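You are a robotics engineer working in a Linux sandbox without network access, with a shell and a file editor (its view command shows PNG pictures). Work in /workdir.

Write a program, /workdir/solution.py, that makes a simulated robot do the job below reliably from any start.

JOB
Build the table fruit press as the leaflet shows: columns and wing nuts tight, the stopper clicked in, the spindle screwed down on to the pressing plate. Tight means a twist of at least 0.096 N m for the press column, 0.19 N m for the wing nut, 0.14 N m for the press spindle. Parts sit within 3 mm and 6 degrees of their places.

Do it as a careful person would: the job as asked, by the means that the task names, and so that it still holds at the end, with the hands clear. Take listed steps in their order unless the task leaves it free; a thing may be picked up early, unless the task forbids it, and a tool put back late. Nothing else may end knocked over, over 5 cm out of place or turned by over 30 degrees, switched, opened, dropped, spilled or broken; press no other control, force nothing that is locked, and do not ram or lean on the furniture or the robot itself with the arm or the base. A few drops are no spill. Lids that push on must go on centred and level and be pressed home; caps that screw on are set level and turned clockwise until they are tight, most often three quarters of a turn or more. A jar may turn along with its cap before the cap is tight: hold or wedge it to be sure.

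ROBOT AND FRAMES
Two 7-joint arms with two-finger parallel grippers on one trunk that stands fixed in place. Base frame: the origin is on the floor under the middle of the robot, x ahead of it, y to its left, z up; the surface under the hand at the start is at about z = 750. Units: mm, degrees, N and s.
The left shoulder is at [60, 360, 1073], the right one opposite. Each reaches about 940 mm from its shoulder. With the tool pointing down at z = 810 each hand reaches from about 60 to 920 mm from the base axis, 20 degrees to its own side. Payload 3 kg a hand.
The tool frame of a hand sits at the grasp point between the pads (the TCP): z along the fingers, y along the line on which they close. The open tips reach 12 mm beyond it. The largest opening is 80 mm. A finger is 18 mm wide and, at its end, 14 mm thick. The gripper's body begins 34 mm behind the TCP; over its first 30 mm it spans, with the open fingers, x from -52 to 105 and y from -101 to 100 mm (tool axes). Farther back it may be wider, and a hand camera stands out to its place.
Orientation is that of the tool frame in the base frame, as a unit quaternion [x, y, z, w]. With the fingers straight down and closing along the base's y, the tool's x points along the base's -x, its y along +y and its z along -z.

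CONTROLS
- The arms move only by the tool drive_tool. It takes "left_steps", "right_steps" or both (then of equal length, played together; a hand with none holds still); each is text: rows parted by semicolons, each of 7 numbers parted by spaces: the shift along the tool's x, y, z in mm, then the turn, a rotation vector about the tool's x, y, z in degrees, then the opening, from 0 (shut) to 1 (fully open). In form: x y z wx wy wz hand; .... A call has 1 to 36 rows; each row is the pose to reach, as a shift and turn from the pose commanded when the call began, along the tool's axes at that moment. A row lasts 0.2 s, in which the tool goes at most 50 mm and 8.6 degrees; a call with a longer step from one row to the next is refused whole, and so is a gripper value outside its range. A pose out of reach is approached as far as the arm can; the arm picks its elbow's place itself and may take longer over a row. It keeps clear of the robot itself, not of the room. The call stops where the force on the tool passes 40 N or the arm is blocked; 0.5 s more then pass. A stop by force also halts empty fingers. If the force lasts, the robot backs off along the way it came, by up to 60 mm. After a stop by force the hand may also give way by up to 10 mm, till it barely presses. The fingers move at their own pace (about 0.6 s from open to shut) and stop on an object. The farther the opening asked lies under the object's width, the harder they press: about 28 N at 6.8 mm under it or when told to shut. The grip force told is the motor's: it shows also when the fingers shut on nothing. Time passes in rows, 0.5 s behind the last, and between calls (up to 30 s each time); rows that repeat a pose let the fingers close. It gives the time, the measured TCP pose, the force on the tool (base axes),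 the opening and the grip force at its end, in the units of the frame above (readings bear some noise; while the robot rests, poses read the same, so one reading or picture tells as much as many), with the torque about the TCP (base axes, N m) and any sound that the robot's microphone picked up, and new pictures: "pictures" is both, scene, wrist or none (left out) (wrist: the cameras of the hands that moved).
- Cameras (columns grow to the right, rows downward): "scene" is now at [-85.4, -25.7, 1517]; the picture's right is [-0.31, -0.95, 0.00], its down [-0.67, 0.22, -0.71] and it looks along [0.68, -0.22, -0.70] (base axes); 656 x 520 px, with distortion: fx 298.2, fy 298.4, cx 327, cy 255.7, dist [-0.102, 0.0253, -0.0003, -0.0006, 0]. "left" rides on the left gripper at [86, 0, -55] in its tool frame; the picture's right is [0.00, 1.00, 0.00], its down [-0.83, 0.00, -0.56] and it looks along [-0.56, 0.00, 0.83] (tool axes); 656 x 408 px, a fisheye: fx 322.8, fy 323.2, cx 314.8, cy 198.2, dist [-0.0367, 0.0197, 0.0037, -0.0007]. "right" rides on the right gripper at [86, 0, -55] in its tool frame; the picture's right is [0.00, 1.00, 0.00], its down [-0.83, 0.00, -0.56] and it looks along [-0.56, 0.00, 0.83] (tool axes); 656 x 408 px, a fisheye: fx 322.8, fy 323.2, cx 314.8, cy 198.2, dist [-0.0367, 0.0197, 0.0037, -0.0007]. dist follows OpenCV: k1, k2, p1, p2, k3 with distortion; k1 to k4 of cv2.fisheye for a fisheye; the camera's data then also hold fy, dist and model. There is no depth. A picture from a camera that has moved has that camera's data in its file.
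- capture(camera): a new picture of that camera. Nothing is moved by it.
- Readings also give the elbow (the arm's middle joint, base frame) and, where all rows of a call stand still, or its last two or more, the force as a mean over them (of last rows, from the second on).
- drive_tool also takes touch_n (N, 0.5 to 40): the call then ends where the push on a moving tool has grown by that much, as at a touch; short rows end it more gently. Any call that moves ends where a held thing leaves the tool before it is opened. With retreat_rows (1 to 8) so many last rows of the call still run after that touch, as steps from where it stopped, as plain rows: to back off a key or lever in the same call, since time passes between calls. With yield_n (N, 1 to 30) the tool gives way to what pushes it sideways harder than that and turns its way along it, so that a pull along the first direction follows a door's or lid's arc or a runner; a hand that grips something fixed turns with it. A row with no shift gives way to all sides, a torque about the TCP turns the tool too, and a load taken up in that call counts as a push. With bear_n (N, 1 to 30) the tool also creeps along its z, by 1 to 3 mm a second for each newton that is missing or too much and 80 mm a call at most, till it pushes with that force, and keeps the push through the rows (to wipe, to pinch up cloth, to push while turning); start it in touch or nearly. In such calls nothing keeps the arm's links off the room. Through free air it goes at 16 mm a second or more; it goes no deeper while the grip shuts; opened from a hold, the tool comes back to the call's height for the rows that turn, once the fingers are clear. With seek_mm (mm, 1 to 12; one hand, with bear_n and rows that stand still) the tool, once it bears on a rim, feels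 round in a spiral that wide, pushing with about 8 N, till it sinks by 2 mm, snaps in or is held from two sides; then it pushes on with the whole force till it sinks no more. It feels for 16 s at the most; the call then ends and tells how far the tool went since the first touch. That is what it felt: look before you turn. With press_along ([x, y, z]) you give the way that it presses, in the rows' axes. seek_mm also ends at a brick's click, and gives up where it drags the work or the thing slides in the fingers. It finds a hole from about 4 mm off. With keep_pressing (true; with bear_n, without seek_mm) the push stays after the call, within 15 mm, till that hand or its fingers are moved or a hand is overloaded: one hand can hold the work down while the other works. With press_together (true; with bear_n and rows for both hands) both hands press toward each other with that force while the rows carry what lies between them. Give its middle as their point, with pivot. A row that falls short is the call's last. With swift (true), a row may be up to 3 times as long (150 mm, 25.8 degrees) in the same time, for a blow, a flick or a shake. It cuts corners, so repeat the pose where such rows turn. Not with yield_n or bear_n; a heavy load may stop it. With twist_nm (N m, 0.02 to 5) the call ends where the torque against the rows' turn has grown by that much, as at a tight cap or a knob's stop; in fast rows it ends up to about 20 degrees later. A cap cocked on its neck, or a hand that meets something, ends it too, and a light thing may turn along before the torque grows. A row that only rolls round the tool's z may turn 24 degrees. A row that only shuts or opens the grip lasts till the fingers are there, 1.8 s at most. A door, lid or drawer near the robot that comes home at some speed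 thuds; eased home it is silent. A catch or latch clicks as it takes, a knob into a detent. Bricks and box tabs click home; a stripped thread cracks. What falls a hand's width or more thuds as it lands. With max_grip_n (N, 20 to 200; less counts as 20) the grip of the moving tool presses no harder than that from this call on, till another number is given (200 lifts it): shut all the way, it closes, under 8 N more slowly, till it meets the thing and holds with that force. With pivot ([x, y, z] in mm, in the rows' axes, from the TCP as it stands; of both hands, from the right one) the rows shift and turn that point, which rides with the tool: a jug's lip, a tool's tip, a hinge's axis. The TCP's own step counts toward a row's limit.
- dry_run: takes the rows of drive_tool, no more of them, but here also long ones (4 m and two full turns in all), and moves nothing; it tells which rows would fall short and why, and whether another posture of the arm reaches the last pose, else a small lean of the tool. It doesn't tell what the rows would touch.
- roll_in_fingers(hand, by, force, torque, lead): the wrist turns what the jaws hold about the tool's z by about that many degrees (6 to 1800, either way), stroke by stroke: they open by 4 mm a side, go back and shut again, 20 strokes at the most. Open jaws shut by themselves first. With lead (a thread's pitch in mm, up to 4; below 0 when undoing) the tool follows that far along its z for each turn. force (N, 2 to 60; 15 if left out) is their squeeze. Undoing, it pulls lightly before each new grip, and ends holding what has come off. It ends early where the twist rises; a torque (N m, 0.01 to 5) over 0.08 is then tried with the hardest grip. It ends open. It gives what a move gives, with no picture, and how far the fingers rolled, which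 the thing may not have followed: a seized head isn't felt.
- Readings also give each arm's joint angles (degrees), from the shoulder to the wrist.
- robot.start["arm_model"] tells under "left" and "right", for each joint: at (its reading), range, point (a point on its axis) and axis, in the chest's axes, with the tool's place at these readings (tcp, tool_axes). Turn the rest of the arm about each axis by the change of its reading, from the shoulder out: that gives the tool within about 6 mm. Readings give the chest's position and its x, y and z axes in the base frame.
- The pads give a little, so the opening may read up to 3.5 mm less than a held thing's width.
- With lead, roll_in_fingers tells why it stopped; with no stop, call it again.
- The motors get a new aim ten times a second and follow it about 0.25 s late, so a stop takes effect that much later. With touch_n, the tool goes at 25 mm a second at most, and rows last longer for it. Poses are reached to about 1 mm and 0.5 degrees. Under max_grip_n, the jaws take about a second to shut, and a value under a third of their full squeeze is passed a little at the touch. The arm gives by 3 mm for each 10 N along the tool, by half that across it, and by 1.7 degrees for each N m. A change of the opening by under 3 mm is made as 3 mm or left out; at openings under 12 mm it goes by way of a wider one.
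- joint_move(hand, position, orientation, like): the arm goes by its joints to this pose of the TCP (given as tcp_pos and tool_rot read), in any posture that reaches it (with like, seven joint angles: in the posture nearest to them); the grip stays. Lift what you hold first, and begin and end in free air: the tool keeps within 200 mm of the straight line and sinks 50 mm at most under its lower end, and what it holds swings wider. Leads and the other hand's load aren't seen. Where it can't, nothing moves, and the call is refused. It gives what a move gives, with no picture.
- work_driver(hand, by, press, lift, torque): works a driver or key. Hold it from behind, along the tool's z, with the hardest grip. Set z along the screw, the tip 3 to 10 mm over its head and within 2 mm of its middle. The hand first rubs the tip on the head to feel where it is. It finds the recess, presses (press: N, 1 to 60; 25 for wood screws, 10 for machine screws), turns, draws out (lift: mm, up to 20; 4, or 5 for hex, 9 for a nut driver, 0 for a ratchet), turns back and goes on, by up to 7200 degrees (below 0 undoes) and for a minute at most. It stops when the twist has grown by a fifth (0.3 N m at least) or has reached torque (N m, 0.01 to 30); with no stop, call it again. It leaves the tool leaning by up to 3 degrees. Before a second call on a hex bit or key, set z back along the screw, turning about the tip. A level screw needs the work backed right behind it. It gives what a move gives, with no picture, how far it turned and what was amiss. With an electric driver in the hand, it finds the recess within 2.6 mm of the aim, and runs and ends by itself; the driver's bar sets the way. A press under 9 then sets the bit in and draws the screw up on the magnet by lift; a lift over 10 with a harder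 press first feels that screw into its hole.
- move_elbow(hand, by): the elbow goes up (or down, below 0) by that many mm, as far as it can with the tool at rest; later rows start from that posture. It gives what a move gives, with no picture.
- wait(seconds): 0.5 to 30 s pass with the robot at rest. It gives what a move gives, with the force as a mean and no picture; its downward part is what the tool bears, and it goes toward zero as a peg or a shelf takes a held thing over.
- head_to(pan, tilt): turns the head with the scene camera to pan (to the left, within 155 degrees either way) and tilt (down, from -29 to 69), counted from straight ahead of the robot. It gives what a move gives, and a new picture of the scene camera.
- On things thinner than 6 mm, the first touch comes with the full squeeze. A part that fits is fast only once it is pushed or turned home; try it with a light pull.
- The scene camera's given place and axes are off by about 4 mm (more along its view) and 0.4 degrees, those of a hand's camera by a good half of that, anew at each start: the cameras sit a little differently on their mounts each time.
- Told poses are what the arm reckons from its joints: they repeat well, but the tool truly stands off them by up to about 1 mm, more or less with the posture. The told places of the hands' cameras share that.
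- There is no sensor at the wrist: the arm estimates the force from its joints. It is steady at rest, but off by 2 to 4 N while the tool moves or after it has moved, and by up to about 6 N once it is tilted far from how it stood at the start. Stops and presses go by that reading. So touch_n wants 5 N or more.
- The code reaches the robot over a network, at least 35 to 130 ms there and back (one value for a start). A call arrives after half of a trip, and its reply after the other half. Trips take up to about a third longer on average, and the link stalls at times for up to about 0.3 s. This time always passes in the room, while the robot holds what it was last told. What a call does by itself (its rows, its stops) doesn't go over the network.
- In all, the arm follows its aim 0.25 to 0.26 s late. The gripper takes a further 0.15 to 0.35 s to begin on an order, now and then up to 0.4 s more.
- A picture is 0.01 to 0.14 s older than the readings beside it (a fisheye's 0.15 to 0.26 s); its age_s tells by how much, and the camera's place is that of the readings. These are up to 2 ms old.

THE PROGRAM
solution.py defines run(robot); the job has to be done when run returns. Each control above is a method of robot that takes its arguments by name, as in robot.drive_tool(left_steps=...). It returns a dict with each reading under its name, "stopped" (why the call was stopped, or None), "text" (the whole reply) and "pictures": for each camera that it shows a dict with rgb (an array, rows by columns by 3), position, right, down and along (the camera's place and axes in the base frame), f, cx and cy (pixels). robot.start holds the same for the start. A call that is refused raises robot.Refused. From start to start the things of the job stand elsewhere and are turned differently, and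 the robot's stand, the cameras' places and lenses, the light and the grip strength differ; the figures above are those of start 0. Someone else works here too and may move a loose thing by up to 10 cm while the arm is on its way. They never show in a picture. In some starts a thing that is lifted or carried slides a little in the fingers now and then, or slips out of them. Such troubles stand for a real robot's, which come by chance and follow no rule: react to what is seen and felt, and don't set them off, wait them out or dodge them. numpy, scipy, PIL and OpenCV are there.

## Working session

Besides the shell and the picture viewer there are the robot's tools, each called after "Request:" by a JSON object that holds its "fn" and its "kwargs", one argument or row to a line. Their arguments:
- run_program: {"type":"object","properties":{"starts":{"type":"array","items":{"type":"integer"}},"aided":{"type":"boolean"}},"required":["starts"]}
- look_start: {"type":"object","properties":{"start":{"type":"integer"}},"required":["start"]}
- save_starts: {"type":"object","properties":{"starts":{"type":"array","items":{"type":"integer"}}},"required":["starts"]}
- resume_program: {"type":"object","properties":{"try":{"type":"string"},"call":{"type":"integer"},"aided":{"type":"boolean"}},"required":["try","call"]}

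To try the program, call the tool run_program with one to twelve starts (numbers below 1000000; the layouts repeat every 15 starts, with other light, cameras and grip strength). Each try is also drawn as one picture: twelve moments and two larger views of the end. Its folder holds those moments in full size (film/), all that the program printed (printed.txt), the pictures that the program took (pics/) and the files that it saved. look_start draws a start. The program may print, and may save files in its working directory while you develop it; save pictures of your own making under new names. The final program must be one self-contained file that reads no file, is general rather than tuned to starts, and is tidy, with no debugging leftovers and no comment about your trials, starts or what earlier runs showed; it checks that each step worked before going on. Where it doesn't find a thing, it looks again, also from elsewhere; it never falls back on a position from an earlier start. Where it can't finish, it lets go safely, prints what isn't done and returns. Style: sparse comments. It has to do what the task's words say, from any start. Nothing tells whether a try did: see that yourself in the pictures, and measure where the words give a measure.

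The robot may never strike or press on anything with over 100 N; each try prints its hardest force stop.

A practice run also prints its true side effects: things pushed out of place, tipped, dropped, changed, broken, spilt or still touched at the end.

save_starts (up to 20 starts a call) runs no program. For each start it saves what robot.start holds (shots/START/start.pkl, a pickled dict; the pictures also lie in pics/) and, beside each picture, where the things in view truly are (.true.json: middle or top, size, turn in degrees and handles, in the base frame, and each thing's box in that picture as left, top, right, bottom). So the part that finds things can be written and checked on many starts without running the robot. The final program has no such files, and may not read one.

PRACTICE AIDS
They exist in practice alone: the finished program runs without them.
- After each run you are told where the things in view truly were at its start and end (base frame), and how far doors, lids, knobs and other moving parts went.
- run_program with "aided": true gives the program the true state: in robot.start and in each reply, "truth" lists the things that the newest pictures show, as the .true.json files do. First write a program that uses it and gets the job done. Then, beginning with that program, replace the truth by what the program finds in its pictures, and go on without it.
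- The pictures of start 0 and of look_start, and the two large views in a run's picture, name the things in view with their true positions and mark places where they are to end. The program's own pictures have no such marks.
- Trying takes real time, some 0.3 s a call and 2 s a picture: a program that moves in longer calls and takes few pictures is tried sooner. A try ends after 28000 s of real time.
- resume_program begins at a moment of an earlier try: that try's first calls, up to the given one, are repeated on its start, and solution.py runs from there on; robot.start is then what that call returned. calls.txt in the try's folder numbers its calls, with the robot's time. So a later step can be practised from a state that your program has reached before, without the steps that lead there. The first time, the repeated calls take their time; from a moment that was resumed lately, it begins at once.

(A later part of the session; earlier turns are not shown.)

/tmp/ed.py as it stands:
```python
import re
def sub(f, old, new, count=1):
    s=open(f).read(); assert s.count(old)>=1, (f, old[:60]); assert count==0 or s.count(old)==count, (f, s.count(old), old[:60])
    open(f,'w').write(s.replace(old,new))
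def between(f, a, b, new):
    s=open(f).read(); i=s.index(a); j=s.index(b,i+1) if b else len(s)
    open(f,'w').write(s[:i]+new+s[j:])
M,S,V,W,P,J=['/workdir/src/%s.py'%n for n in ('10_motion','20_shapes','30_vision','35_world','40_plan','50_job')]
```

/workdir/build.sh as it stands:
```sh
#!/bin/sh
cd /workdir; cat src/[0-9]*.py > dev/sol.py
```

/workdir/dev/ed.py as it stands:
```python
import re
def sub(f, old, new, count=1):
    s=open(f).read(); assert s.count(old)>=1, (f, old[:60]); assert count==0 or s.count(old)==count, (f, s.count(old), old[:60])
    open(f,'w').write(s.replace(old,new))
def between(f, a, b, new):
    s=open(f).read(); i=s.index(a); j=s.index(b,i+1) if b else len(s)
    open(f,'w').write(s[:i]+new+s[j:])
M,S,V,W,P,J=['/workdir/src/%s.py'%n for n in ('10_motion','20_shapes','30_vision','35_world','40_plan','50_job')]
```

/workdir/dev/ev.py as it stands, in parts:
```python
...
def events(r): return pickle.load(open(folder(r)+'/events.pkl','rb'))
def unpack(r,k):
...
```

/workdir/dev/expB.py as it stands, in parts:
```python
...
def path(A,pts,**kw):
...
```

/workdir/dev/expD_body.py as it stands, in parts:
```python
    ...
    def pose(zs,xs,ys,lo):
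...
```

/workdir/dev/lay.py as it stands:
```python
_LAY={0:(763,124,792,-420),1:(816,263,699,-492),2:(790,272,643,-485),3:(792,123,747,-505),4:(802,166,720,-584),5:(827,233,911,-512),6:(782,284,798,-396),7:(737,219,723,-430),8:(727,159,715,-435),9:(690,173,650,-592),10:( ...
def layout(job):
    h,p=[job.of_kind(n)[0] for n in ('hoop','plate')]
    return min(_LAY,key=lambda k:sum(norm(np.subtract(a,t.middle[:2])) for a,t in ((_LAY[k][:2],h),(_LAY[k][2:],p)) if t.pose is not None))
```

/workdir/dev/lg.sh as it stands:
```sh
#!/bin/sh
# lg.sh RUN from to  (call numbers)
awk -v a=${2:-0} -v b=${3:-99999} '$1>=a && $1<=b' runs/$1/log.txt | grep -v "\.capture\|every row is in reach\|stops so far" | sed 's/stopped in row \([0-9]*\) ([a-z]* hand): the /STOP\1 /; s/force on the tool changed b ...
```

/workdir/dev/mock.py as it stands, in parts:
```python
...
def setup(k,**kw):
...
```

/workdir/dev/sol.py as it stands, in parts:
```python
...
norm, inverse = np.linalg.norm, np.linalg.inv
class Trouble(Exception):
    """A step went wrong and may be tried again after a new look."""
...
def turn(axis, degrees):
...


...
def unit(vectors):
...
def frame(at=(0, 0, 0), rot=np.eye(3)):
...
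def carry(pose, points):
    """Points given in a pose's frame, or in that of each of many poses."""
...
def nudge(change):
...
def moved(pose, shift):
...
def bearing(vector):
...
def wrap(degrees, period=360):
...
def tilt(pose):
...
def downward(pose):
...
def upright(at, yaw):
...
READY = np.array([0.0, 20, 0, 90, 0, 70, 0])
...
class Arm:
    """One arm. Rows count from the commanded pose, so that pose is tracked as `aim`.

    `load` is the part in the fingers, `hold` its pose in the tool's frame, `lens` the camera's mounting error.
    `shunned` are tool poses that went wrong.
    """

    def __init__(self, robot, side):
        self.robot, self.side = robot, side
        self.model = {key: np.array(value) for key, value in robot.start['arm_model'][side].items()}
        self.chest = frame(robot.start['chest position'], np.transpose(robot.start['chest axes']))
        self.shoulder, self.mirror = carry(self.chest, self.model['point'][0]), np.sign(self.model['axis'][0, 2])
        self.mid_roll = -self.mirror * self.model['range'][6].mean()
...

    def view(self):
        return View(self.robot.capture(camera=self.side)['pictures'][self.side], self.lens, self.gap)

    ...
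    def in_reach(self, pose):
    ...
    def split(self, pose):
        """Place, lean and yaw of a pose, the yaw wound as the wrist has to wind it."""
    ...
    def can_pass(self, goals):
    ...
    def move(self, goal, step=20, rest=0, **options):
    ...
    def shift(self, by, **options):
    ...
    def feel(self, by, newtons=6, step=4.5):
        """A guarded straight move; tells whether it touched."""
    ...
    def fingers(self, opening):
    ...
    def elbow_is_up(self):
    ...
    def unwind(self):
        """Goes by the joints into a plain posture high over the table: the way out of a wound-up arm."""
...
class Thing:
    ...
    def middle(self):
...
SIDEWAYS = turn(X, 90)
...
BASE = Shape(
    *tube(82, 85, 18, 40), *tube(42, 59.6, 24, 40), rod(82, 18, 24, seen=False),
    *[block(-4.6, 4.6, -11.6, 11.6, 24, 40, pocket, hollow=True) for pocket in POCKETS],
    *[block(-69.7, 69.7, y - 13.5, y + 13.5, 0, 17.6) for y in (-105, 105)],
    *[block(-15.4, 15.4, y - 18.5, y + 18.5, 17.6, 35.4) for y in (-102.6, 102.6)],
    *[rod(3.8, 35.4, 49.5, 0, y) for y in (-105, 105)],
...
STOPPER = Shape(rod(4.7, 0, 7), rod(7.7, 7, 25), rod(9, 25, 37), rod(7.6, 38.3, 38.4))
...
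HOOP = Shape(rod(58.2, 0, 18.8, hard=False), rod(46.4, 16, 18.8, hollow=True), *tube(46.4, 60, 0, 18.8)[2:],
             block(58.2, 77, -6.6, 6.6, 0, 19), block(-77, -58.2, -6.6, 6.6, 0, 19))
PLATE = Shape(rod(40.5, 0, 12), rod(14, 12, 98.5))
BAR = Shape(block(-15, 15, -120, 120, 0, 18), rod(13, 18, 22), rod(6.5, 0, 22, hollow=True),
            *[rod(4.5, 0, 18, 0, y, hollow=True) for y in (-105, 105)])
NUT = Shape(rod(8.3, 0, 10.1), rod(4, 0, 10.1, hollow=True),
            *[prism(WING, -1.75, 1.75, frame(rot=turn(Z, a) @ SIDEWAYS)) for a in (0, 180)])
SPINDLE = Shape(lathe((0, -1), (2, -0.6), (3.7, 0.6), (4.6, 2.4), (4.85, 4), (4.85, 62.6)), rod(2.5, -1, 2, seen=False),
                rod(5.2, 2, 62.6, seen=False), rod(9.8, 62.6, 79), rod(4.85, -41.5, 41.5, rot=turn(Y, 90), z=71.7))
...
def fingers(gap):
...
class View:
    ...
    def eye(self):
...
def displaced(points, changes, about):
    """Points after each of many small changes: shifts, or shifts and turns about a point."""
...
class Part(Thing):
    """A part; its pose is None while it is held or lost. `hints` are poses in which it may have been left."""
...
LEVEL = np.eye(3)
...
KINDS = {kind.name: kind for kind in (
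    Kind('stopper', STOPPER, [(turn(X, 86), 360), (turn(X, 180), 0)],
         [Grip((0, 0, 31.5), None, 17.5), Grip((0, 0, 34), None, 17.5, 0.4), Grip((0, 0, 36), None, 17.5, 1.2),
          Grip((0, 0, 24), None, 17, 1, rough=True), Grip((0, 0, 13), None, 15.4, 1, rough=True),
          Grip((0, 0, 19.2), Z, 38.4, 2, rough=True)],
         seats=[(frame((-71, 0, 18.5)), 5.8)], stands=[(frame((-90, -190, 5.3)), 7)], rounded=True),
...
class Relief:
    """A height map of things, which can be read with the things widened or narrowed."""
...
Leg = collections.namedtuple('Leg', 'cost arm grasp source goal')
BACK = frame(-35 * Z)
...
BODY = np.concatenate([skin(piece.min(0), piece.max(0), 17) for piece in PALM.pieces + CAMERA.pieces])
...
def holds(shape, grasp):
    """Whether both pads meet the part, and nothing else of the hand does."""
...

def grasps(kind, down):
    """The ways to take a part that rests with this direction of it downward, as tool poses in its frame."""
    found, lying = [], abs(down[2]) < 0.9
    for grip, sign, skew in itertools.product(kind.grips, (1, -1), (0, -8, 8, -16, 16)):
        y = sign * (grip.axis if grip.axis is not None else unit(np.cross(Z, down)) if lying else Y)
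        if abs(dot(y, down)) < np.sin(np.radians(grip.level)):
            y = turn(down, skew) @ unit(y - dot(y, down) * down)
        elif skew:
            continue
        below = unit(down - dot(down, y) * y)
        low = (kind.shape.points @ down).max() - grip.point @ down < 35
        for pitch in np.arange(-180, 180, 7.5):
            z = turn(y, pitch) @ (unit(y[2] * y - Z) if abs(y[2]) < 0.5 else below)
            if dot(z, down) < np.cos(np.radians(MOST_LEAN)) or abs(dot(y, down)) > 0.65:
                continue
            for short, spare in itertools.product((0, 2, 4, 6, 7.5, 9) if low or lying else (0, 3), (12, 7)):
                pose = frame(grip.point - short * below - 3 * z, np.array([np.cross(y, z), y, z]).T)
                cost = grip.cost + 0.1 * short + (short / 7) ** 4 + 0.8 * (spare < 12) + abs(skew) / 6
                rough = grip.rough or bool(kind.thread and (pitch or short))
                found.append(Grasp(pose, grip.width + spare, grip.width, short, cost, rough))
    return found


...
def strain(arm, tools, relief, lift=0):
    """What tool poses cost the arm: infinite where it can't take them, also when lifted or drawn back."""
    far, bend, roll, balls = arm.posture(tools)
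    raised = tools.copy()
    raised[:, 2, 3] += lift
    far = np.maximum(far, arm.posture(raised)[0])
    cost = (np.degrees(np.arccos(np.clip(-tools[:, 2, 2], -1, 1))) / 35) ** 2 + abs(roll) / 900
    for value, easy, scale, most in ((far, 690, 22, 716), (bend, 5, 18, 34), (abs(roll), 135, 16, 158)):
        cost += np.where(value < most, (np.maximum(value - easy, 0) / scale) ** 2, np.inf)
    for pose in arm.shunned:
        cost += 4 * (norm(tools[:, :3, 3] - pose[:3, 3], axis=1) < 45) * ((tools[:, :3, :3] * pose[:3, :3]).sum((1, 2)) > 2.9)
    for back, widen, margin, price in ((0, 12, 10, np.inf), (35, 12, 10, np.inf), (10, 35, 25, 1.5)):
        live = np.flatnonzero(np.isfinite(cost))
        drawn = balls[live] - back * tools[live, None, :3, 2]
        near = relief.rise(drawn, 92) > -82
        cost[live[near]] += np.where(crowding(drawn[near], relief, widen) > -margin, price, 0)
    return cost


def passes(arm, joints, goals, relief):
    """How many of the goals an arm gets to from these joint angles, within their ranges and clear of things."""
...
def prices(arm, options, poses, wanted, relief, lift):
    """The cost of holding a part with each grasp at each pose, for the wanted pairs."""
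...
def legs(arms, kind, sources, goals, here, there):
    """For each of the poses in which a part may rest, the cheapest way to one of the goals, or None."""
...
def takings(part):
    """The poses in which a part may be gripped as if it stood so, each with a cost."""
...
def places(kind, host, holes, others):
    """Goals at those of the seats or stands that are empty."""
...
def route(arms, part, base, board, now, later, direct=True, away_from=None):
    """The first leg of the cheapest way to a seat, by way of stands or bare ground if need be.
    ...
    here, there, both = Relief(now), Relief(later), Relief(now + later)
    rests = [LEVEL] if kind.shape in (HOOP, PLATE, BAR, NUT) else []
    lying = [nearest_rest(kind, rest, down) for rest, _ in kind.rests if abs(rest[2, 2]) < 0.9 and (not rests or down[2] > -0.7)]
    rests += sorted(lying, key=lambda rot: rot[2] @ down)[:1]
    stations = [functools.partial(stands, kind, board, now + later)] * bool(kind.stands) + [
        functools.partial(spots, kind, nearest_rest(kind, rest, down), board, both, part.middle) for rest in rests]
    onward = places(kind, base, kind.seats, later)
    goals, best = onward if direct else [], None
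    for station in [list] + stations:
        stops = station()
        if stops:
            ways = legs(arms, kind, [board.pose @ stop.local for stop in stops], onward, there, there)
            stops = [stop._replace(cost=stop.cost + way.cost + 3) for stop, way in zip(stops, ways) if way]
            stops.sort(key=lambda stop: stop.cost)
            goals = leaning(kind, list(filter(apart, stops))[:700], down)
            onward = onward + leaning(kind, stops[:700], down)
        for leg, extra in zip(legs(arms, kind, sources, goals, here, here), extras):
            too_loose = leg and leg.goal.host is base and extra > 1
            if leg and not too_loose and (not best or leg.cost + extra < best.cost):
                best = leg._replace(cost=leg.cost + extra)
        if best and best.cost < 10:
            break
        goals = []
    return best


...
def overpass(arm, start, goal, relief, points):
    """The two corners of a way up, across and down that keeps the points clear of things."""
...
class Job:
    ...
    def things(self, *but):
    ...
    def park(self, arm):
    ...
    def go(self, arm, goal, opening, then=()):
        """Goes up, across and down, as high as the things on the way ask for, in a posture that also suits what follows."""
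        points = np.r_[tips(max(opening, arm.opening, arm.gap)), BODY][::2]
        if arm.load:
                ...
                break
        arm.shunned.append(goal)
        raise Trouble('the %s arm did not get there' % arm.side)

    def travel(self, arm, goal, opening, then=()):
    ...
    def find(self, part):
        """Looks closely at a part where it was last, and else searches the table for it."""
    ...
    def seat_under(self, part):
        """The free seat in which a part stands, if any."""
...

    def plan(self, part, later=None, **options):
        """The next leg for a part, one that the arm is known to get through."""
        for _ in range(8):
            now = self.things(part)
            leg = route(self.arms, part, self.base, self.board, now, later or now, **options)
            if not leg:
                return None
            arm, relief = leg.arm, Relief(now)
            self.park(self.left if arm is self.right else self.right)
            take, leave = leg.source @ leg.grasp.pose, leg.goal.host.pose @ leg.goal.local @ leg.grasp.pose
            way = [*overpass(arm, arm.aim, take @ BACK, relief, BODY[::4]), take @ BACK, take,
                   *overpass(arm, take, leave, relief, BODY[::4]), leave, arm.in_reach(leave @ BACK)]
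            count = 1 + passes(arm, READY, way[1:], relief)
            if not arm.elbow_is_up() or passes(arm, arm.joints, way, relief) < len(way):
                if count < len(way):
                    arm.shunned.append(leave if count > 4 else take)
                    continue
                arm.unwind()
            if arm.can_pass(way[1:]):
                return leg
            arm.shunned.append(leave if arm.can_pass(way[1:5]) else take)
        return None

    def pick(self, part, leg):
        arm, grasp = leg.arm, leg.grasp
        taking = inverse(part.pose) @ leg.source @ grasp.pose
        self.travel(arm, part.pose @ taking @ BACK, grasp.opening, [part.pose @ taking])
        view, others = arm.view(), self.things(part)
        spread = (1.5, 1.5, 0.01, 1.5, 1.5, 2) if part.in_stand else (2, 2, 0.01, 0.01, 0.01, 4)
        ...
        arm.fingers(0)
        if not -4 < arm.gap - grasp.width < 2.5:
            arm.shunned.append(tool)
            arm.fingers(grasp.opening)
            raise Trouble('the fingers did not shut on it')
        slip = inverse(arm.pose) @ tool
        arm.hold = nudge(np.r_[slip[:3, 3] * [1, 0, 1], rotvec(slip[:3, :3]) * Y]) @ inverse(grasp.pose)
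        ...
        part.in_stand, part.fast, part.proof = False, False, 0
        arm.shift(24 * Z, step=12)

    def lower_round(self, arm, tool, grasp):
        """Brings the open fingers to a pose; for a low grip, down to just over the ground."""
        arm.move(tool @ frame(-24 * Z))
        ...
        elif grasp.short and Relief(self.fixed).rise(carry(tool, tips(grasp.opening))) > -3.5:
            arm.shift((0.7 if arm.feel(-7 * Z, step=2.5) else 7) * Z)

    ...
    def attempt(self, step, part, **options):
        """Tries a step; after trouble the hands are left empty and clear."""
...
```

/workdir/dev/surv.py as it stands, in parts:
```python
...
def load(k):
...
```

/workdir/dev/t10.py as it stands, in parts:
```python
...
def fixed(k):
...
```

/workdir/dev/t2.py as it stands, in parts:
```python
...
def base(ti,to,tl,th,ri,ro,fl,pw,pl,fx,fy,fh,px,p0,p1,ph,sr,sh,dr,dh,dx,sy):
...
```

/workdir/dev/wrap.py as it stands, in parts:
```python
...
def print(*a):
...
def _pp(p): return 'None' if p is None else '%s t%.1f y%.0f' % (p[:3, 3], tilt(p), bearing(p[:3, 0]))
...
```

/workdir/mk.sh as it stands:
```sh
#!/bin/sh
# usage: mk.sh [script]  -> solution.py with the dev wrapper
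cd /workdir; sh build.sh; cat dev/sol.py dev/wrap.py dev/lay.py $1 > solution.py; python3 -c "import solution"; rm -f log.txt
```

```bash
cd /workdir; kill -- -$(cat /tmp/bash_jobs.1000/cb2273c978c4/pid) 2>/dev/null; cat > /tmp/e.py <<'EOF'
import sys; sys.path.insert(0,'/workdir/dev')
from ed import *
between(P,'def legs(','def takings(','''def legs(arms, kind, sources, goals, here, there):
    """For each of the poses in which a part may rest, the cheapest way to one of the goals, or None."""
    def holding(table):
        return np.array([[np.isfinite(row).any() and holds(kind.shape, option)] for option, row in zip(options, table)])

    every, best = grasps(kind, downward(sources[0])) if goals else [], [None] * len(sources)
    sources, targets = np.array(sources), np.array([goal.host.pose @ goal.local for goal in goals])
    final = np.array([goal.host.shape is BASE for goal in goals])
    for arm, first in itertools.product(arms, range(0, len(every), 300)):
        options = every[first:first + 300]
        allowed, lift = ~np.outer([option.rough for option in options], final), np.where(final, 90, 30)
        if len(sources) < 50:
            take = prices(arm, options, sources, allowed.any(1)[:, None], here, 30)
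            leave = prices(arm, options, targets, allowed & holding(take), there, lift)
        else:
            leave = prices(arm, options, targets, allowed, there, lift)
            take = prices(arm, options, sources, holding(leave), here, 30)
        leave += [goal.cost for goal in goals]
        total = take + (leave.min(1) + [option.cost for option in options])[:, None]
        total += norm(sources[:, :3, 3] - arm.pose[:3, 3], axis=1) / 1200
        for source, option in enumerate(total.argmin(0)):
            if total[option, source] < (best[source].cost if best[source] else np.inf):
                best[source] = Leg(total[option, source], arm, options[option], sources[source],
                                   goals[leave[option].argmin()])
    return best


''')
EOF
python3 /tmp/e.py; sh build.sh; timeout 500 python3 -m cProfile -s cumtime dev/t44.py 019_start200 105 | head -32 | cut -c1-150;  cat dev/expT.py | head -40
```

```text
r c11.7 R [ 568 -385  769] lean18 yaw   1 -> spot[ 639 -556  782] lean51 yaw -71 grip[ 9. 10. 14.] w27.0 o12 143.15400290489197
         13628441 function calls (13612288 primitive calls) in 144.361 seconds

   Ordered by: cumulative time

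   ncalls  tottime  percall  cumtime  percall filename:lineno(function)
    418/1    0.004    0.000  144.380  144.380 {built-in method builtins.exec}
        1    0.002    0.002  144.380  144.380 t44.py:1(<module>)
        1    0.024    0.024  143.149  143.149 sol.py:1265(route)
        5    0.433    0.087  142.844   28.569 sol.py:1180(legs)
      640    2.351    0.004  135.532    0.212 sol.py:1156(prices)
     3867    4.447    0.001   70.885    0.018 sol.py:1111(strain)
     3867    2.064    0.001   48.601    0.013 sol.py:1141(charge)
    73521    5.681    0.000   44.846    0.001 sol.py:901(rise)
    11601   18.812    0.002   38.124    0.003 sol.py:1106(crowding)
    73641    3.884    0.000   30.286    0.000 sol.py:893(height)
   113916   27.371    0.000   27.436    0.000 sol.py:52(carry)
     7736    3.110    0.000   24.701    0.003 sol.py:168(posture)
   429333   16.317    0.000   16.317    0.000 {method 'reduce' of 'numpy.ufunc' objects}
   220923    8.205    0.000   14.738    0.000 sol.py:898(<genexpr>)
    73641   11.541    0.000   11.541    0.000 {method 'take' of 'numpy.ndarray' objects}
     3867    6.365    0.002   10.986    0.003 sol.py:1150(sight)
   139778    0.132    0.000    9.597    0.000 {method 'max' of 'numpy.ndarray' objects}
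   139778    0.075    0.000    9.465    0.000 _methods.py:41(_amax)
     7736    2.278    0.000    6.252    0.001 sol.py:112(links)
   288140    0.249    0.000    5.297    0.000 fromnumeric.py:51(_wrapfunc)
    63518    0.923    0.000    4.744    0.000 sol.py:34(dot)
   166809    0.358    0.000    4.559    0.000 fromnumeric.py:2241(clip)
    23208    4.237    0.000    4.237    0.000 sol.py:175(sloping)
    66110    1.449    0.000    4.181    0.000 numeric.py:1556(cross)
   166805    0.128    0.000    3.973    0.000 {method 'clip' of 'numpy.ndarray' objects}
   166809    3.845    0.000    3.845    0.000 _methods.py:98(_clip)

def run(robot):
    f = open('log.txt', 'w', buffering=1)
    st = robot.start
    class R:
        Refused = robot.Refused
        start = dict(st, arm_model={'right': dict(point=[[60, -360, 0]], axis=[[0, 0, -1]] * 7, range=[[-209, 119]] * 7)}, **{'chest position': [0, 0, 1073]})
        last = None
        def drive_tool(s, **k):
            R.last = robot.drive_tool(**k); return R.last
    a = Arm(R(), 'right'); a.opening = 0
    a.aim = upright(a.pose[:3, 3], a.split(a.pose)[6])
    f.write(st['text'][:900] + '\n')
    Yw = lambda: a.split(a.pose)[6]
    def say(tag):
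        r = R.last
        f.write('%6.1f %-22s Y%.1f z%.1f g%.1f grip%.0f T%.3f F%s %s\n' % (r['time'], tag, Yw(), a.pose[2, 3], a.gap, r['right_gripper_force'], a.twist, np.round(r['right_ft_force']), (r['stopped'] or '')[:60]))
    def roll(deg, rate, tag, sink=0, op=0, rest=0, **o):
        p = a.rolled(a.aim, deg, sink, rate); p += p[-1:] * rest
        ok = a.drive(p, [op] * len(p), 9, **o); say(tag); return ok
    def goto(y, op=0, sink=0):
        d = a.split(a.aim)[6] - y
        if abs(d) > 1: roll(d, 23.5, 'goto', sink, op, swift=True)
    def fingers(op):
        a.drive([a.aim] * 2, [op] * 2, 99); say('fingers')
    goto(-69, 0, 0.5); fingers(25); goto(200, 25); fingers(0)
    for thr, rate in ((.12, 15), (.16, 15), (.2, 15), (.25, 15), (.12, 8), (.16, 8), (.2, 23.5), (.25, 23.5)):
        roll(260 if rate > 10 else 200, rate, 'LOOSE %.2f/%d' % (thr, rate), 0.3, twist_nm=thr)
        goto(200, 0, -0.3)
    for k in range(3):
        goto(-69, 0, 0.95); fingers(25); goto(200, 25); fingers(0)
    roll(260, 15, 'tighten .45', 0.4, twist_nm=0.45); fingers(25); goto(200, 25); fingers(0)
    for k in range(3): roll(7, 2.5, 'slow', twist_nm=0.8)
    fingers(25); fingers(0)
    for thr, rate in ((.12, 15), (.16, 15), (.2, 15), (.25, 15), (.3, 15), (.16, 5), (.2, 5), (.25, 5)):
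        if Yw() < 10: fingers(25); goto(200, 25); fingers(0)
        roll(75, rate, 'TIGHT %.2f/%d' % (thr, rate), twist_nm=thr)
        fingers(25); fingers(0)
    fingers(25); goto(200, 25); fingers(0)
    for k in range(12):
```

```bash
cd /workdir; cat > /tmp/e.py <<'EOF'
import sys; sys.path.insert(0,'/workdir/dev')
from ed import *
between(P,'def legs(','def takings(','''def legs(arms, kind, sources, goals, here, there):
    """For each of the poses in which a part may rest, the cheapest way to one of the goals, or None."""
    def holding(usable):
        return np.array([[row.any() and holds(kind.shape, option)] for option, row in zip(options, usable)])

    every = sorted(grasps(kind, downward(sources[0])) if goals else [], key=lambda option: option.cost)
    best, least = [None] * len(sources), np.full(len(sources), 1e6)
    sources, targets = np.array(sources), np.array([goal.host.pose @ goal.local for goal in goals])
    final, onward = np.array([goal.host.shape is BASE for goal in goals]), np.array([goal.cost for goal in goals])
    for first, arm in itertools.product(range(0, len(every), 200), arms):
        options, lift = every[first:first + 200], np.where(final, 90, 30)
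        allowed = ~np.outer([option.rough for option in options], final)
        take = np.add.outer([option.cost for option in options], norm(sources[:, :3, 3] - arm.pose[:3, 3], axis=1) / 1200)
        if len(sources) < 50:
            take += prices(arm, options, sources, allowed.any(1)[:, None] & (take + onward.min() < least), here, 30)
            allowed &= onward < (least - take).max(1)[:, None]
            leave = onward + prices(arm, options, targets, allowed & holding(allowed), there, lift)
        else:
            leave = onward + prices(arm, options, targets, allowed, there, lift)
            hopeful = take + leave.min(1)[:, None] < least
            take += prices(arm, options, sources, hopeful & holding(hopeful), here, 30)
        total = take + leave.min(1)[:, None]
        for source, option in enumerate(total.argmin(0)):
            if total[option, source] < least[source]:
                least[source] = total[option, source]
                best[source] = Leg(least[source], arm, options[option], sources[source], goals[leave[option].argmin()])
    return best


''')
EOF
python3 /tmp/e.py; sh build.sh; for a in "019_start200 105" "019_start215 108" "018_start65 102" "018_start80 107" "019_start195 16" "019_start215 121"; do python3 dev/t44.py $a; done
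```

```text
r c11.7 R [ 568 -385  769] lean18 yaw   1 -> spot[ 639 -556  782] lean51 yaw -71 grip[ 9. 10. 14.] w27.0 o12 128.50392889976501
r c11.4 R [ 573 -382  770] lean12 yaw  -7 -> spot[ 641 -555  780] lean59 yaw -79 grip[ 9. 10. 11.] w27.0 o12 125.71715545654297
r c12.1 R [ 568 -384  769] lean11 yaw  -6 -> spot[ 639 -555  783] lean56 yaw -80 grip[ 9. 10. 13.] w27.0 o12 132.35558199882507
r c12.1 R [ 568 -384  769] lean 3 yaw  -8 -> spot[ 639 -554  783] lean56 yaw -75 grip[ 8. 10. 14.] w27.0 o12 130.96933245658875
r c15.5 R [ 472 -568  779] lean 3 yaw  48 -> spot[ 580 -728  767] lean 3 yaw  90 grip[28.  3. 72.] w9.6 o12 2.044649362564087
r c16.8 R [ 888 -357  777] lean11 yaw  30 -> spot[ 784 -506  780] lean12 yaw -91 grip[ 2.  7. 38.] w11.5 o12 1.9403390884399414
```

```bash
cd /workdir; cat > /tmp/t.py <<'EOF'
import sys; sys.path.insert(0,'/workdir/dev')
from dl import *
for k in KINDS.values():
    for rest,_ in k.rests+[(LEVEL,0)]+([(SIDEWAYS@turn(Z,18),0)] if k.name=='nut' else []):
        t=time.time(); g=grasps(k,-rest[2]); t1=time.time(); h=[x for x in g if holds(k.shape,x)]
        print(k.name,-rest[2],len(g),len(h),'%.1f %.1f'%(t1-t,time.time()-t1), sorted({x.width for x in h}))
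EOF
python3 /tmp/t.py
```

```text
stopper [-0.   -1.   -0.07] 2328 2252 0.1 1.0 [15.4, 17, 17.5, 38.4]
stopper [-0. -0.  1.] 2040 2000 0.1 0.9 [15.4, 17, 17.5]
stopper [-0. -0. -1.] 1768 1432 0.1 0.7 [15.4, 17, 17.5]
column [-0. -0. -1.] 272 200 0.0 0.1 [15.7]
column [-0. -1. -0.] 816 648 0.0 0.4 [15.7]
column [-0. -0. -1.] 272 200 0.0 0.1 [15.7]
slat [ 1. -0. -0.] 1224 1118 0.1 0.4 [22.6]
slat [-0. -1. -0.] 1632 1392 0.1 0.6 [8.4]
slat [-0. -0. -1.] 952 824 0.0 0.3 [8.4, 22.6]
slat [-0. -0. -1.] 952 824 0.0 0.3 [8.4, 22.6]
hoop [-0. -0. -1.] 3264 1708 0.1 1.5 [13.6, 15.5]
hoop [-0. -0. -1.] 3264 1708 0.1 1.6 [13.6, 15.5]
plate [-0. -0. -1.] 408 288 0.0 0.2 [27.8]
plate [-0.   -0.96  0.29] 1224 628 0.0 0.7 [27.8]
plate [-0. -0. -1.] 408 288 0.0 0.2 [27.8]
bar [-0. -0. -1.] 2040 1340 0.1 0.8 [30]
bar [ 1. -0. -0.] 408 143 0.0 0.2 [18]
bar [-0. -0. -1.] 2040 1340 0.1 0.9 [30]
nut [-0. -0. -1.] 11424 3236 0.4 3.7 [3.5, 16.1, 38.4]
nut [-0.   -0.83  0.56] 9840 1904 0.4 3.3 [38.4]
nut [-0. -1. -0.] 10200 2040 0.4 3.2 [38.4]
nut [-0. -0. -1.] 11424 3236 0.4 3.7 [3.5, 16.1, 38.4]
nut [-0.31 -0.95 -0.  ] 8568 576 0.4 2.8 [27, 38.4]
spindle [-0.   -1.   -0.07] 2352 2148 0.1 1.5 [9.6, 11.5]
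spindle [-0. -0.  1.] 1768 944 0.1 0.9 [9.6, 11.5, 19.5]
spindle [-0. -0. -1.] 1496 356 0.1 0.7 [9.6, 19.5]
```

```bash
cd /workdir; cat > /tmp/e.py <<'EOF'
import sys; sys.path.insert(0,'/workdir/dev')
from ed import *
sub(P,'''def grasps(kind, down):
    """The ways to take a part that rests with this direction of it downward, as tool poses in its frame."""
    found, lying = [], abs(down[2]) < 0.9
''','''@functools.lru_cache(12)
def grasps(kind, down):
    """The ways to take a part that rests with this direction of it downward, as tool poses in its frame; the best first."""
    found, down, lying = [], unit(np.array(down)), abs(down[2]) < 0.9
''')
sub(P,'''short, cost, rough))
    return found
''','''short, cost, rough))
    return sorted((grasp for grasp in found if holds(kind.shape, grasp)), key=lambda grasp: grasp.cost)
''')
between(P,'    def holding(usable):','    best, least = ','''    every = grasps(kind, tuple(downward(sources[0]).round(3))) if goals else []
''')
sub(P,'''            allowed &= onward < (least - take).max(1)[:, None]
            leave = onward + prices(arm, options, targets, allowed & holding(allowed), there, lift)
''','''            leave = onward + prices(arm, options, targets, allowed & (onward < (least - take).max(1)[:, None]), there, lift)
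''')
sub(P,'''            hopeful = take + leave.min(1)[:, None] < least
            take += prices(arm, options, sources, hopeful & holding(hopeful), here, 30)
''','''            take += prices(arm, options, sources, take + leave.min(1)[:, None] < least, here, 30)
''')
sub(P,"    for station in [list] + stations:","    for relays, station in enumerate([list] + stations):")
sub(P,"        if best and best.cost < 10:","        if best and best.cost < 10 + 2.5 * relays:")
EOF
python3 /tmp/e.py; sh build.sh; for a in "019_start200 105" "019_start215 108" "018_start65 102" "018_start80 107" "019_start195 16" "019_start215 121"; do python3 dev/t44.py $a; done; grep -n "NUT" runs/019_start202/log.txt | grep close_in | head -3 | cut -c1-100
```

```text
r c11.7 R [ 568 -385  769] lean18 yaw   1 -> spot[ 639 -556  782] lean51 yaw -71 grip[ 9. 10. 14.] w27.0 o12 7.79061222076416
r c11.4 R [ 573 -382  770] lean12 yaw  -7 -> spot[ 641 -555  780] lean59 yaw -79 grip[ 9. 10. 11.] w27.0 o12 7.833376169204712
r c12.1 R [ 568 -384  769] lean11 yaw  -6 -> spot[ 639 -555  783] lean56 yaw -80 grip[ 9. 10. 13.] w27.0 o12 7.720740556716919
r c12.1 R [ 568 -384  769] lean 3 yaw  -8 -> spot[ 639 -554  783] lean56 yaw -75 grip[ 8. 10. 14.] w27.0 o12 7.430640459060669
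r c15.5 R [ 472 -568  779] lean 3 yaw  48 -> spot[ 580 -728  767] lean 3 yaw  90 grip[28.  3. 72.] w9.6 o12 5.023339748382568
r c16.8 R [ 888 -357  777] lean11 yaw  30 -> spot[ 784 -506  780] lean12 yaw -91 grip[ 2.  7. 38.] w11.5 o12 5.0103020668029785
780: 467  613.7 EV107 close_in NUT 0.35 [ 478.2 -398.   762.3] t124.0 y-62  
816: 490  648.0 EV110 close_in NUT 0.33 [ 517.4 -339.9  774.3] t124.0 y-92  
856: 517  700.0 EV113 close_in NUT 0.38 [ 502.1 -336.8  761.5] t0.3 y58  
```

```bash
cd /workdir; cat > /tmp/e.py <<'EOF'
import sys; sys.path.insert(0,'/workdir/dev')
from ed import *
sub(J,'''        if not -4 < arm.gap - grasp.width < 2.5:
            arm.shunned.append(tool)
            arm.fingers(grasp.opening)
            raise Trouble('the fingers did not shut on it')
''','''        askew = not -4 < arm.gap - grasp.width < 2.5
        if askew:
            arm.shun(tool)
            if not (grasp.rough and part.shape in (NUT, STOPPER) and 2 < arm.gap < grasp.opening - 1):
                arm.fingers(grasp.opening)
                raise Trouble('the fingers did not shut on it')
            grasp = grasp._replace(width=arm.gap)
''')
sub(J,'''        arm.shift(24 * Z, step=12)
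''','''        arm.shift(24 * Z, step=12)
        if askew:
            raise Trouble('it turned in the fingers')
''')
sub(J,"arm.shunned.append(goal)","arm.shun(goal)")
sub(J,"arm.shunned.append(tool)","arm.shun(tool)")
between(J,'    def plan(self','    def pick(','''    def plan(self, part, later=None, **options):
        """The next leg for a part, one that the arm is known to get through."""
        now, leg, shunned = self.things(part), None, [list(arm.shunned) for arm in self.arms]
        for _ in range(8):
            leg = route(self.arms, part, self.base, self.board, now, later or now, **options)
            snag = leg and self.rehearse(leg, Relief(now))
            if snag is None:
                break
            leg.arm.shun(snag, 30)
            leg = None
        self.right.shunned, self.left.shunned = shunned
        return leg

    def rehearse(self, leg, relief):
        """The end of a leg that the arm would not get to, if any. It is unwound where that helps."""
        arm = leg.arm
        self.park(self.left if arm is self.right else self.right)
        take, leave = leg.source @ leg.grasp.pose, leg.goal.host.pose @ leg.goal.local @ leg.grasp.pose
        way = [*overpass(arm, arm.aim, take @ BACK, relief, BODY[::4]), take @ BACK, take,
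               *overpass(arm, take, leave, relief, BODY[::4]), leave, arm.in_reach(leave @ BACK)]
        if not arm.elbow_is_up() or passes(arm, arm.joints, way, relief) < len(way):
            count = 1 + passes(arm, READY, way[1:], relief)
            if count < len(way):
                return leave if count > 4 else take
            arm.unwind()
        return None if arm.can_pass(way[1:]) else leave if arm.can_pass(way[1:5]) else take

''')
sub(M,'''    def view(self):''','''    def shun(self, pose, price=4):
        self.shunned.append((pose, price))

    def view(self):''')
sub(M,"`shunned` are tool poses that went wrong.","`shunned` are tool poses that went wrong, each with what it costs to go near it again.")
sub(P,'''    for pose in arm.shunned:
        cost += 4 * (norm(tools[:, :3, 3] - pose[:3, 3], axis=1) < 45) * ((tools[:, :3, :3] * pose[:3, :3]).sum((1, 2)) > 2.9)
''','''    for pose, price in arm.shunned:
        alike = (tools[:, :3, :3] * pose[:3, :3]).sum((1, 2)) > 2.9
        cost += price * alike * (norm(tools[:, :3, 3] - pose[:3, 3], axis=1) < 45)
''')
sub(J,"arm.shift((0.7 if arm.feel(-7 * Z, step=2.5) else 7) * Z)","arm.shift((0.2 if arm.feel(-7 * Z, step=2.5) else 7) * Z)")
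EOF
python3 /tmp/e.py; sh build.sh
cat > dev/mkres.py <<'EOF'
"""mkres.py RUN EV > script: the job's state at that event, for resume_program"""
from ev import *
run,k=sys.argv[1],int(sys.argv[2]); e,shape,views,things=unpack(run,k); st=pickle.load(open('/workdir/shots/%d/start.pkl'%(int(run.split('start')[1])%15),'rb'))
lens={}
for i,x in enumerate(events(run)[:k+1]):
    for n,side,pose,gap in x['views'][:1]:
        if side!='scene' and x['tag'] in('close_in','find','inspect'): lens[side]=(i,)
for side,(i,) in list(lens.items()):
    v=unpack(run,i)[2][0]; lens[side]=(inverse(v.told)@v.pose).tolist()
print('_T=',[(n,p.tolist()) for n,p in e['things']]); print('_P=',(e['shape'],e['p1'].tolist())); print('_L=',lens)
print('_M=',json.loads(json.dumps(st['arm_model'],default=lambda a:a.tolist())))
print('''
def restore(robot):
    robot.start=dict(robot.start,arm_model=_M); j=Job(robot); kinds={v.shape:v for v in KINDS.values()}
    T=[(globals()[n],np.array(p)) for n,p in _T+[_P]]
    j.fixed=[Thing(s,p) for s,p in T if s not in kinds]; j.base,j.board,j.leaflet=j.fixed[:3]
    j.parts=[Part(kinds[s],p) for s,p in T if s in kinds]
    for p in j.parts: p.seat=j.seat_under(p); p.done=bool(p.seat); p.in_stand=False
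    for a in j.arms: a.lens=np.array(_L.get(a.side,np.eye(4)))
    return j,j.parts[-1]
''')
EOF
python3 dev/mkres.py 019_start200 105 > /tmp/state.py; cat > /tmp/exp.py <<'EOF'
def script(robot):
    j,part=restore(robot); j.find(part); leg=j.plan(part); j.attempt(j.transfer,part,leg=leg); j.find(part); print(_pp(part.pose))
EOF
sh mk.sh "/tmp/state.py /tmp/exp.py"; grep -n "^516\|^ *516" runs/019_start200/calls.txt
```

```text
516:516 733.1 s capture
```

```bash
cd /workdir; cat > dev/t48.py <<'EOF'
"""Monte Carlo of landing poses: t48.py SEED N"""
from mock import *
import collections
def land(part,at,relief,rng):
    sh=part.shape; pts=sh.points[::len(sh.points)//300+1]; com=sh.middle if sh not in (PLATE,SPINDLE,NUT) else {PLATE:np.array([0,0,29.]),SPINDLE:np.array([0,0,57.]),NUT:np.array([0,0,7.5])}[sh]
    rot=Rotation.random(random_state=rng.integers(1<<30)).as_matrix()
    if sh in (HOOP,PLATE,BAR): rot=turn(rng.normal(0,12,3),1)@turn(Z,rng.uniform(0,360))
    pose=frame(at-rot@com,rot); pose=moved(pose,relief.rise(carry(pose,pts))*Z)
    for s in np.r_[np.full(60,1.),np.geomspace(1,.1,40)]:
        ch=rng.normal(0,1,(120,6))*[1.5,1.5,0,3,3,3]*s; ch[0]=0; c=carry(pose,com)
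        rise=relief.rise(displaced(carry(pose,pts),ch,c)); b=(rise+.12*norm(ch[:,:2],axis=1)).argmin(); ch[b,2]=rise[b]
        pose=frame(c)@nudge(ch[b])@frame(-c)@pose
    return pose
if __name__=='__main__':
    rng=np.random.default_rng(int(sys.argv[1])); out=[]; cache={}
    for it in range(int(sys.argv[2])):
        k=rng.integers(15)
        if k not in cache: m,j=setup(k,verbose=False); cache[k]=(j,[(p.pose,p.in_stand) for p in j.parts])
        j,P0=cache[k]; name=rng.choice(list(KINDS)+['slat','slat','nut','spindle']); i=rng.choice([n for n,p in enumerate(j.parts) if p.kind.name==name])
        for p,(q,s) in zip(j.parts,P0): p.pose,p.seat,p.done,p.in_stand=q,None,False,s
        for p in j.parts[:i+1]:
            g=places(p.kind,j.base,p.kind.seats,[o for o in j.parts if o.done]); g=g[rng.integers(len(g))]
            if p is j.parts[i]: break
            p.pose,p.seat,p.done=moved(j.base.pose@g.local,-p.kind.travel*Z),g,True
        part=p; at=part.middle+rng.uniform()**1.3*((j.base.pose@g.local)[:3,3]-part.middle)+rng.normal(0,28,3)
        part.pose=land(part,at,Relief(j.things(part)),rng); part.in_stand=False; now=j.things(part); t=time.time()
        if part.middle[2]<700: res='floor'
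        else:
            leg=route(j.arms,part,j.base,j.board,now,now); res='ok' if leg else 'stuck'
            if not leg:
                loose=[o for o in j.parts if o is not part and not o.seat]
                for o in sorted(loose,key=lambda one:norm(one.middle-part.middle)-one.shape.radius)[:4]:
                    rest=j.things(part,o)
                    if route(j.arms,part,j.base,j.board,rest,rest):
                        n2=j.things(o); res='clear' if route(j.arms,o,j.base,j.board,n2,n2,False,part.middle) else 'stuck2'; break
                if res!='clear':
                    rest=[o for o in now if o not in loose]
                    if route(j.arms,part,j.base,j.board,rest,rest): res+='-loose'
        print(it,k,name,res,(part.middle-j.base.pose[:3,3]).round(),'t%.0f'%tilt(part.pose),'%.0fs'%(time.time()-t),flush=True)
        out.append((k,res,i,[(p.pose,p.done) for p in j.parts])); pickle.dump(out,open('/tmp/mc%s.pkl'%sys.argv[1],'wb'))
EOF
cp dev/sol.py /tmp/sol_mc.py; (python3 -u dev/t48.py 1 150 > /tmp/mc1.txt 2>&1 &) ; (python3 -u dev/t48.py 2 150 > /tmp/mc2.txt 2>&1 &); sleep 100; cat /tmp/mc1.txt /tmp/mc2.txt
```

```text
0 7 nut ok [-111. -148.    7.] t122 25s
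1 4 slat stuck [ 70. -55.  26.] t116 22s
2 5 slat stuck [-45. 151.   4.] t90 17s
3 4 hoop ok [230. 400.   4.] t7 4s
0 12 hoop ok [ 85. 277.   9.] t0 2s
1 6 slat ok [-77. 256.  85.] t90 1s
2 12 column stuck [ -18. -145.    8.] t90 15s
3 1 spindle ok [ -53. -292.    8.] t86 6s
4 2 spindle stuck [ 55. -48.  32.] t85 8s
5 3 spindle stuck [  74. -147.   40.] t180 4s
6 1 nut ok [  -9. -195.    7.] t122 24s
7 6 plate ok [ 137. -220.   49.] t0 1s
8 3 plate ok [ 110. -152.   55.] t9 1s
9 7 slat ok [-53. 180.  60.] t0 0s
10 3 spindle stuck [ 25. -14.  83.] t157 4s
11 6 bar ok [102.  28.  21.] t5 1s
12 2 plate ok [  73. -105.   60.] t19 0s
```

Request:
{"fn": "resume_program", "kwargs": {
  "try": "019_start200",
  "call": 516
}}

```text
start 200: the program ran to its end; ended at 785 s after 25 calls; force stops 1, the hardest at 40 N; side effects: none; picture: runs/020_start200/film.png
truly, at the start (base frame, mm): basket slat middle [652.0, 212.0, 808.0], turned 0.0 degrees; basket slat middle [652.0, 166.0, 808.0], turned 0.0 degrees; basket slat middle [652.0, 120.0, 808.0], turned 0.0 degrees; basket slat middle [652.0, 74.0, 808.0], turned 0.0 degrees; basket slat middle [652.0, 28.0, 808.0], turned 0.0 degrees; basket slat middle [708.0, 212.0, 808.0], turned 0.0 degrees; basket slat middle [708.0, 166.0, 808.0], turned 0.0 degrees; basket slat middle [708.0, 120.0, 808.0], turned 0.0 degrees; basket slat middle [708.0, 74.0, 808.0], turned 0.0 degrees; basket slat middle [708.0, 28.0, 808.0], turned 0.0 degrees; basket hoop middle [827.0, 233.0, 771.0], turned 142.0 degrees; pressing plate middle [911.0, -512.0, 811.0], turned -164.0 degrees; cross bar middle [880.0, -160.0, 783.0], turned -90.0 degrees; drain stopper middle [750.0, -530.0, 770.0], turned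 -110.0 degrees; press column middle [715.0, -350.0, 825.0], turned -90.0 degrees; press column middle [780.0, -350.0, 825.0], turned -90.0 degrees
truly, at the end (base frame, mm): basket slat middle [690.0, -189.0, 828.0], turned 35.0 degrees; basket slat middle [690.0, -131.0, 828.0], turned -36.0 degrees; basket slat middle [771.0, -131.0, 828.0], turned 36.0 degrees; basket slat middle [746.0, -113.0, 828.0], turned -108.0 degrees; basket slat middle [771.0, -190.0, 828.0], turned -36.0 degrees; basket slat middle [681.0, -160.0, 828.0], turned 0.0 degrees; basket slat middle [715.0, -113.0, 828.0], turned 108.0 degrees; basket slat middle [781.0, -160.0, 828.0], turned 0.0 degrees; basket slat middle [746.0, -208.0, 828.0], turned -72.0 degrees; basket slat middle [715.0, -208.0, 828.0], turned 71.0 degrees; basket hoop middle [732.0, -160.0, 864.0], turned 90.0 degrees; pressing plate middle [731.0, -160.0, 835.0], turned 93.0 degrees; cross bar middle [732.0, -161.0, 907.0], turned -90.0 degrees; drain stopper middle [660.0, -160.0, 799.0], turned 136.0 degrees; press column middle [731.0, -55.0, 862.0], turned -60.0 degrees; press column middle [731.0, -265.0, 862.0], turned -75.0 degrees
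774 nut: it turned in the fingers
774 nut, while laying it down: there is no room for it
774 nut, while laying it down: there is no room for it
785 [ 574.6 -381.1  757.9] t92.0 y-169
```

```bash
cd /workdir; W=220 sh dev/lg.sh 020_start200; grep -h stopped runs/020_start200/log.txt | cut -c130-330 | head; cat /tmp/mc1.txt /tmp/mc2.txt | awk '{print $3,$4}' | sort | uniq -c; python3 - <<'EOF'
import sys; sys.path.insert(0,'/workdir/dev')
import glob,cv2,numpy as np
fs=sorted(glob.glob('/workdir/runs/020_start200/pics/*.png')); print(fs[-8:],len(fs))
EOF
```

```text
 0 0.0 > find nut
 2 734.5 .r travel/go n3 [600.7 -379.7 867.9] L0 Y180 g79.9 F [-4 -2 -3] T-0.12 q [-2, 17, 0, 129, 0, 33, -182] 
 5 736.8 .r travel/go n8 [567 -406.2 867.6] L0 Y75 g79.9 F [0 -2 -4] T-0.03 q [12, 13, -16, 135, 6, 30, -85] 
 6 736.8 EV0 close_in NUT 0.30 [584.3 -381.7 757.7] t90.4 y-97 
 6 736.8 > plan nut
 7 736.8 LEG right c11.8 R [569.7 -385.2 769.5] L0 Y-7 -> spot[639.3 -554.8 784.1] L56 Y-75 grip[8.2 10.1 13.9] w27.0 short7.5
 7 736.8 > pick nut
 9 769.3 .r travel/go n9 [569.3 -385.5 804 ] L0 Y-8 g39.3 F [-2 -3 -2] T-0.01 q [22, 24, -22, 134, 22, 24, -11] 
 10 769.3 EV1 fit:pick NUT 0.00 [584.3 -381.5 757.7] t90.4 y-97 d[0 0.2 0 ] r[0 0 0.4] 
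 10 769.3 still True
 11 770.2 .r pick/lower_round n1 [569.8 -385.3 793.1] L0 Y-7 g39.3 F [-1 -2 -1] T0.00 q [21, 26, -21, 133, 24, 23, -12] 
 12 771.9 .r lower_round/feel n6 [569.6 -385.1 769.6] L0 Y-7 g39.3 F [0 -4 -2] T0.03 q [19, 29, -18, 132, 26, 20, -14] 
 13 773.1 .r pick/fingers n2 [566.7 -384.9 770.6] L0 Y-7 g10.6 F [-4 -4 -2] T0.05 q [19, 29, -18, 132, 26, 20, -14] STOP1 force on the tool passed its limit at 40 N (the readings are from after the 
 14 774.0 .r transfer/pick n2 [567.8 -385.2 793.9] L0 Y-7 g10.5 F [-2 -1 -2] T-0.15 q [21, 26, -21, 133, 23, 23, -12] 
 14 774.0 PRINT nut: it turned in the fingers
 14 774.0 > lay_down
 14 774.0 PRINT nut, while laying it down: there is no room for it
 14 774.0 > lay_down
 14 774.0 PRINT nut, while laying it down: there is no room for it
 15 776.2 .r lower_here/feel n6 [568 -384.6 778.1] L0 Y-7 g10.5 F [-1 -2 -1] T0.01 q [19, 28, -19, 133, 25, 21, -13] STOP6 touch
 16 777.6 .r let_go/fingers n2 [568 -384.6 778.1] L0 Y-7 g38.5 F [-2 -2 -1] T-0.01 q [19, 28, -19, 133, 25, 21, -13] 
 17 778.9 .r let_go/back_off n4 [567.8 -384.5 813 ] L0 Y-7 g38.5 F [0 -1 -2] T-0.02 q [22, 23, -22, 134, 21, 25, -10] 
 18 779.9 .r free_hand/fingers n2 [567.9 -384.5 813 ] L0 Y-7 g38.5 F [0 -1 -2] T-0.02 q [22, 23, -22, 134, 21, 25, -10] 
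 19 781.2 .r free_hand/back_off n4 [568.1 -384.5 847.7] L0 Y-7 g38.5 F [-2 -2 -4] T-0.10 q [25, 18, -26, 135, 16, 29, -7] 
 19 781.2 > find nut
 21 782.9 .r travel/go n5 [548.9 -379.9 875.5] L0 Y0 g79.9 F [-1 -2 -2] T-0.05 q [26, 11, -27, 139, 10, 31, -9] 
 24 785.1 .r travel/go n8 [582.7 -405.9 875.1] L0 Y105 g79.9 F [-1 -1 -3] T0.02 q [7, 14, -11, 132, 5, 33, -114] 
 25 785.1 EV2 close_in NUT 0.31 [574.6 -381.1 757.9] t92.0 y-169 
 25 785.1 PRINT [574.6 -381.1 757.9] t92.0 y-169
ped in row 1 (right hand): the force on the tool passed its limit at 40 N (the readings are from after the  
topped in row 6 (right hand): the force on the tool changed by as much as was asked; the commanded pose now l  
     17 bar ok
      8 bar stuck
      2 column clear
     16 column ok
      7 column stuck
      1 column stuck-loose
     23 hoop ok
      1 hoop stuck
     33 nut ok
     14 nut stuck
     25 plate ok
      5 slat clear
      2 slat floor
     25 slat ok
     32 slat stuck
      7 slat stuck-loose
      1 spindle floor
     48 spindle ok
     18 spindle stuck
      5 stopper clear
      9 stopper ok
      1 stopper stuck
['/workdir/runs/020_start200/pics/564_right.png', '/workdir/runs/020_start200/pics/567_right.png', '/workdir/runs/020_start200/pics/570_right.png', '/workdir/runs/020_start200/pics/574_right.png', '/workdir/runs/020_start200/pics/587_right.png', '/workdir/runs/020_start200/pics/590_right.png'] 6
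```

```bash
cd /workdir; cat > /tmp/exp.py <<'EOF'
def script(robot):
    j,part=restore(robot); arm=j.right; P=part.pose
    y=unit(P[:3,0]*[1,1,0]); yaw=bearing(y)+90
    if abs(wrap(yaw))>90: yaw+=180
    at=carry(P,(5.2,0,12)); tool=upright((*at[:2],770),yaw)
    j.travel(arm,tool@BACK,42); arm.move(tool@frame(-20*Z)); arm.feel((tool-arm.pose)[:3,3],7); arm.move(arm.aim,rest=2); arm.view()
    for o in (36,33,30,27,24,21):
        arm.fingers(o); arm.view()
    arm.shift(15*Z,rest=2); arm.view()
EOF
sh mk.sh "/tmp/state.py /tmp/exp.py"
cat > dev/strip.py <<'EOF'
import sys,glob,cv2,numpy as np
fs=sorted(glob.glob('/workdir/runs/%s/pics/*_right.png'%sys.argv[1]))[-int(sys.argv[2]):]
ims=[cv2.resize(cv2.imread(f)[175:345,205:425],None,fx=1.6,fy=1.6,interpolation=cv2.INTER_CUBIC) for f in fs]
ims=[(255*(i/255)**.6).astype(np.uint8) for i in ims]
while len(ims)%4: ims.append(ims[0]*0)
cv2.imwrite('/tmp/ev.png',np.concatenate([np.concatenate(ims[k:k+4],1) for k in range(0,len(ims),4)]))
EOF
```

```text
(no output)
```

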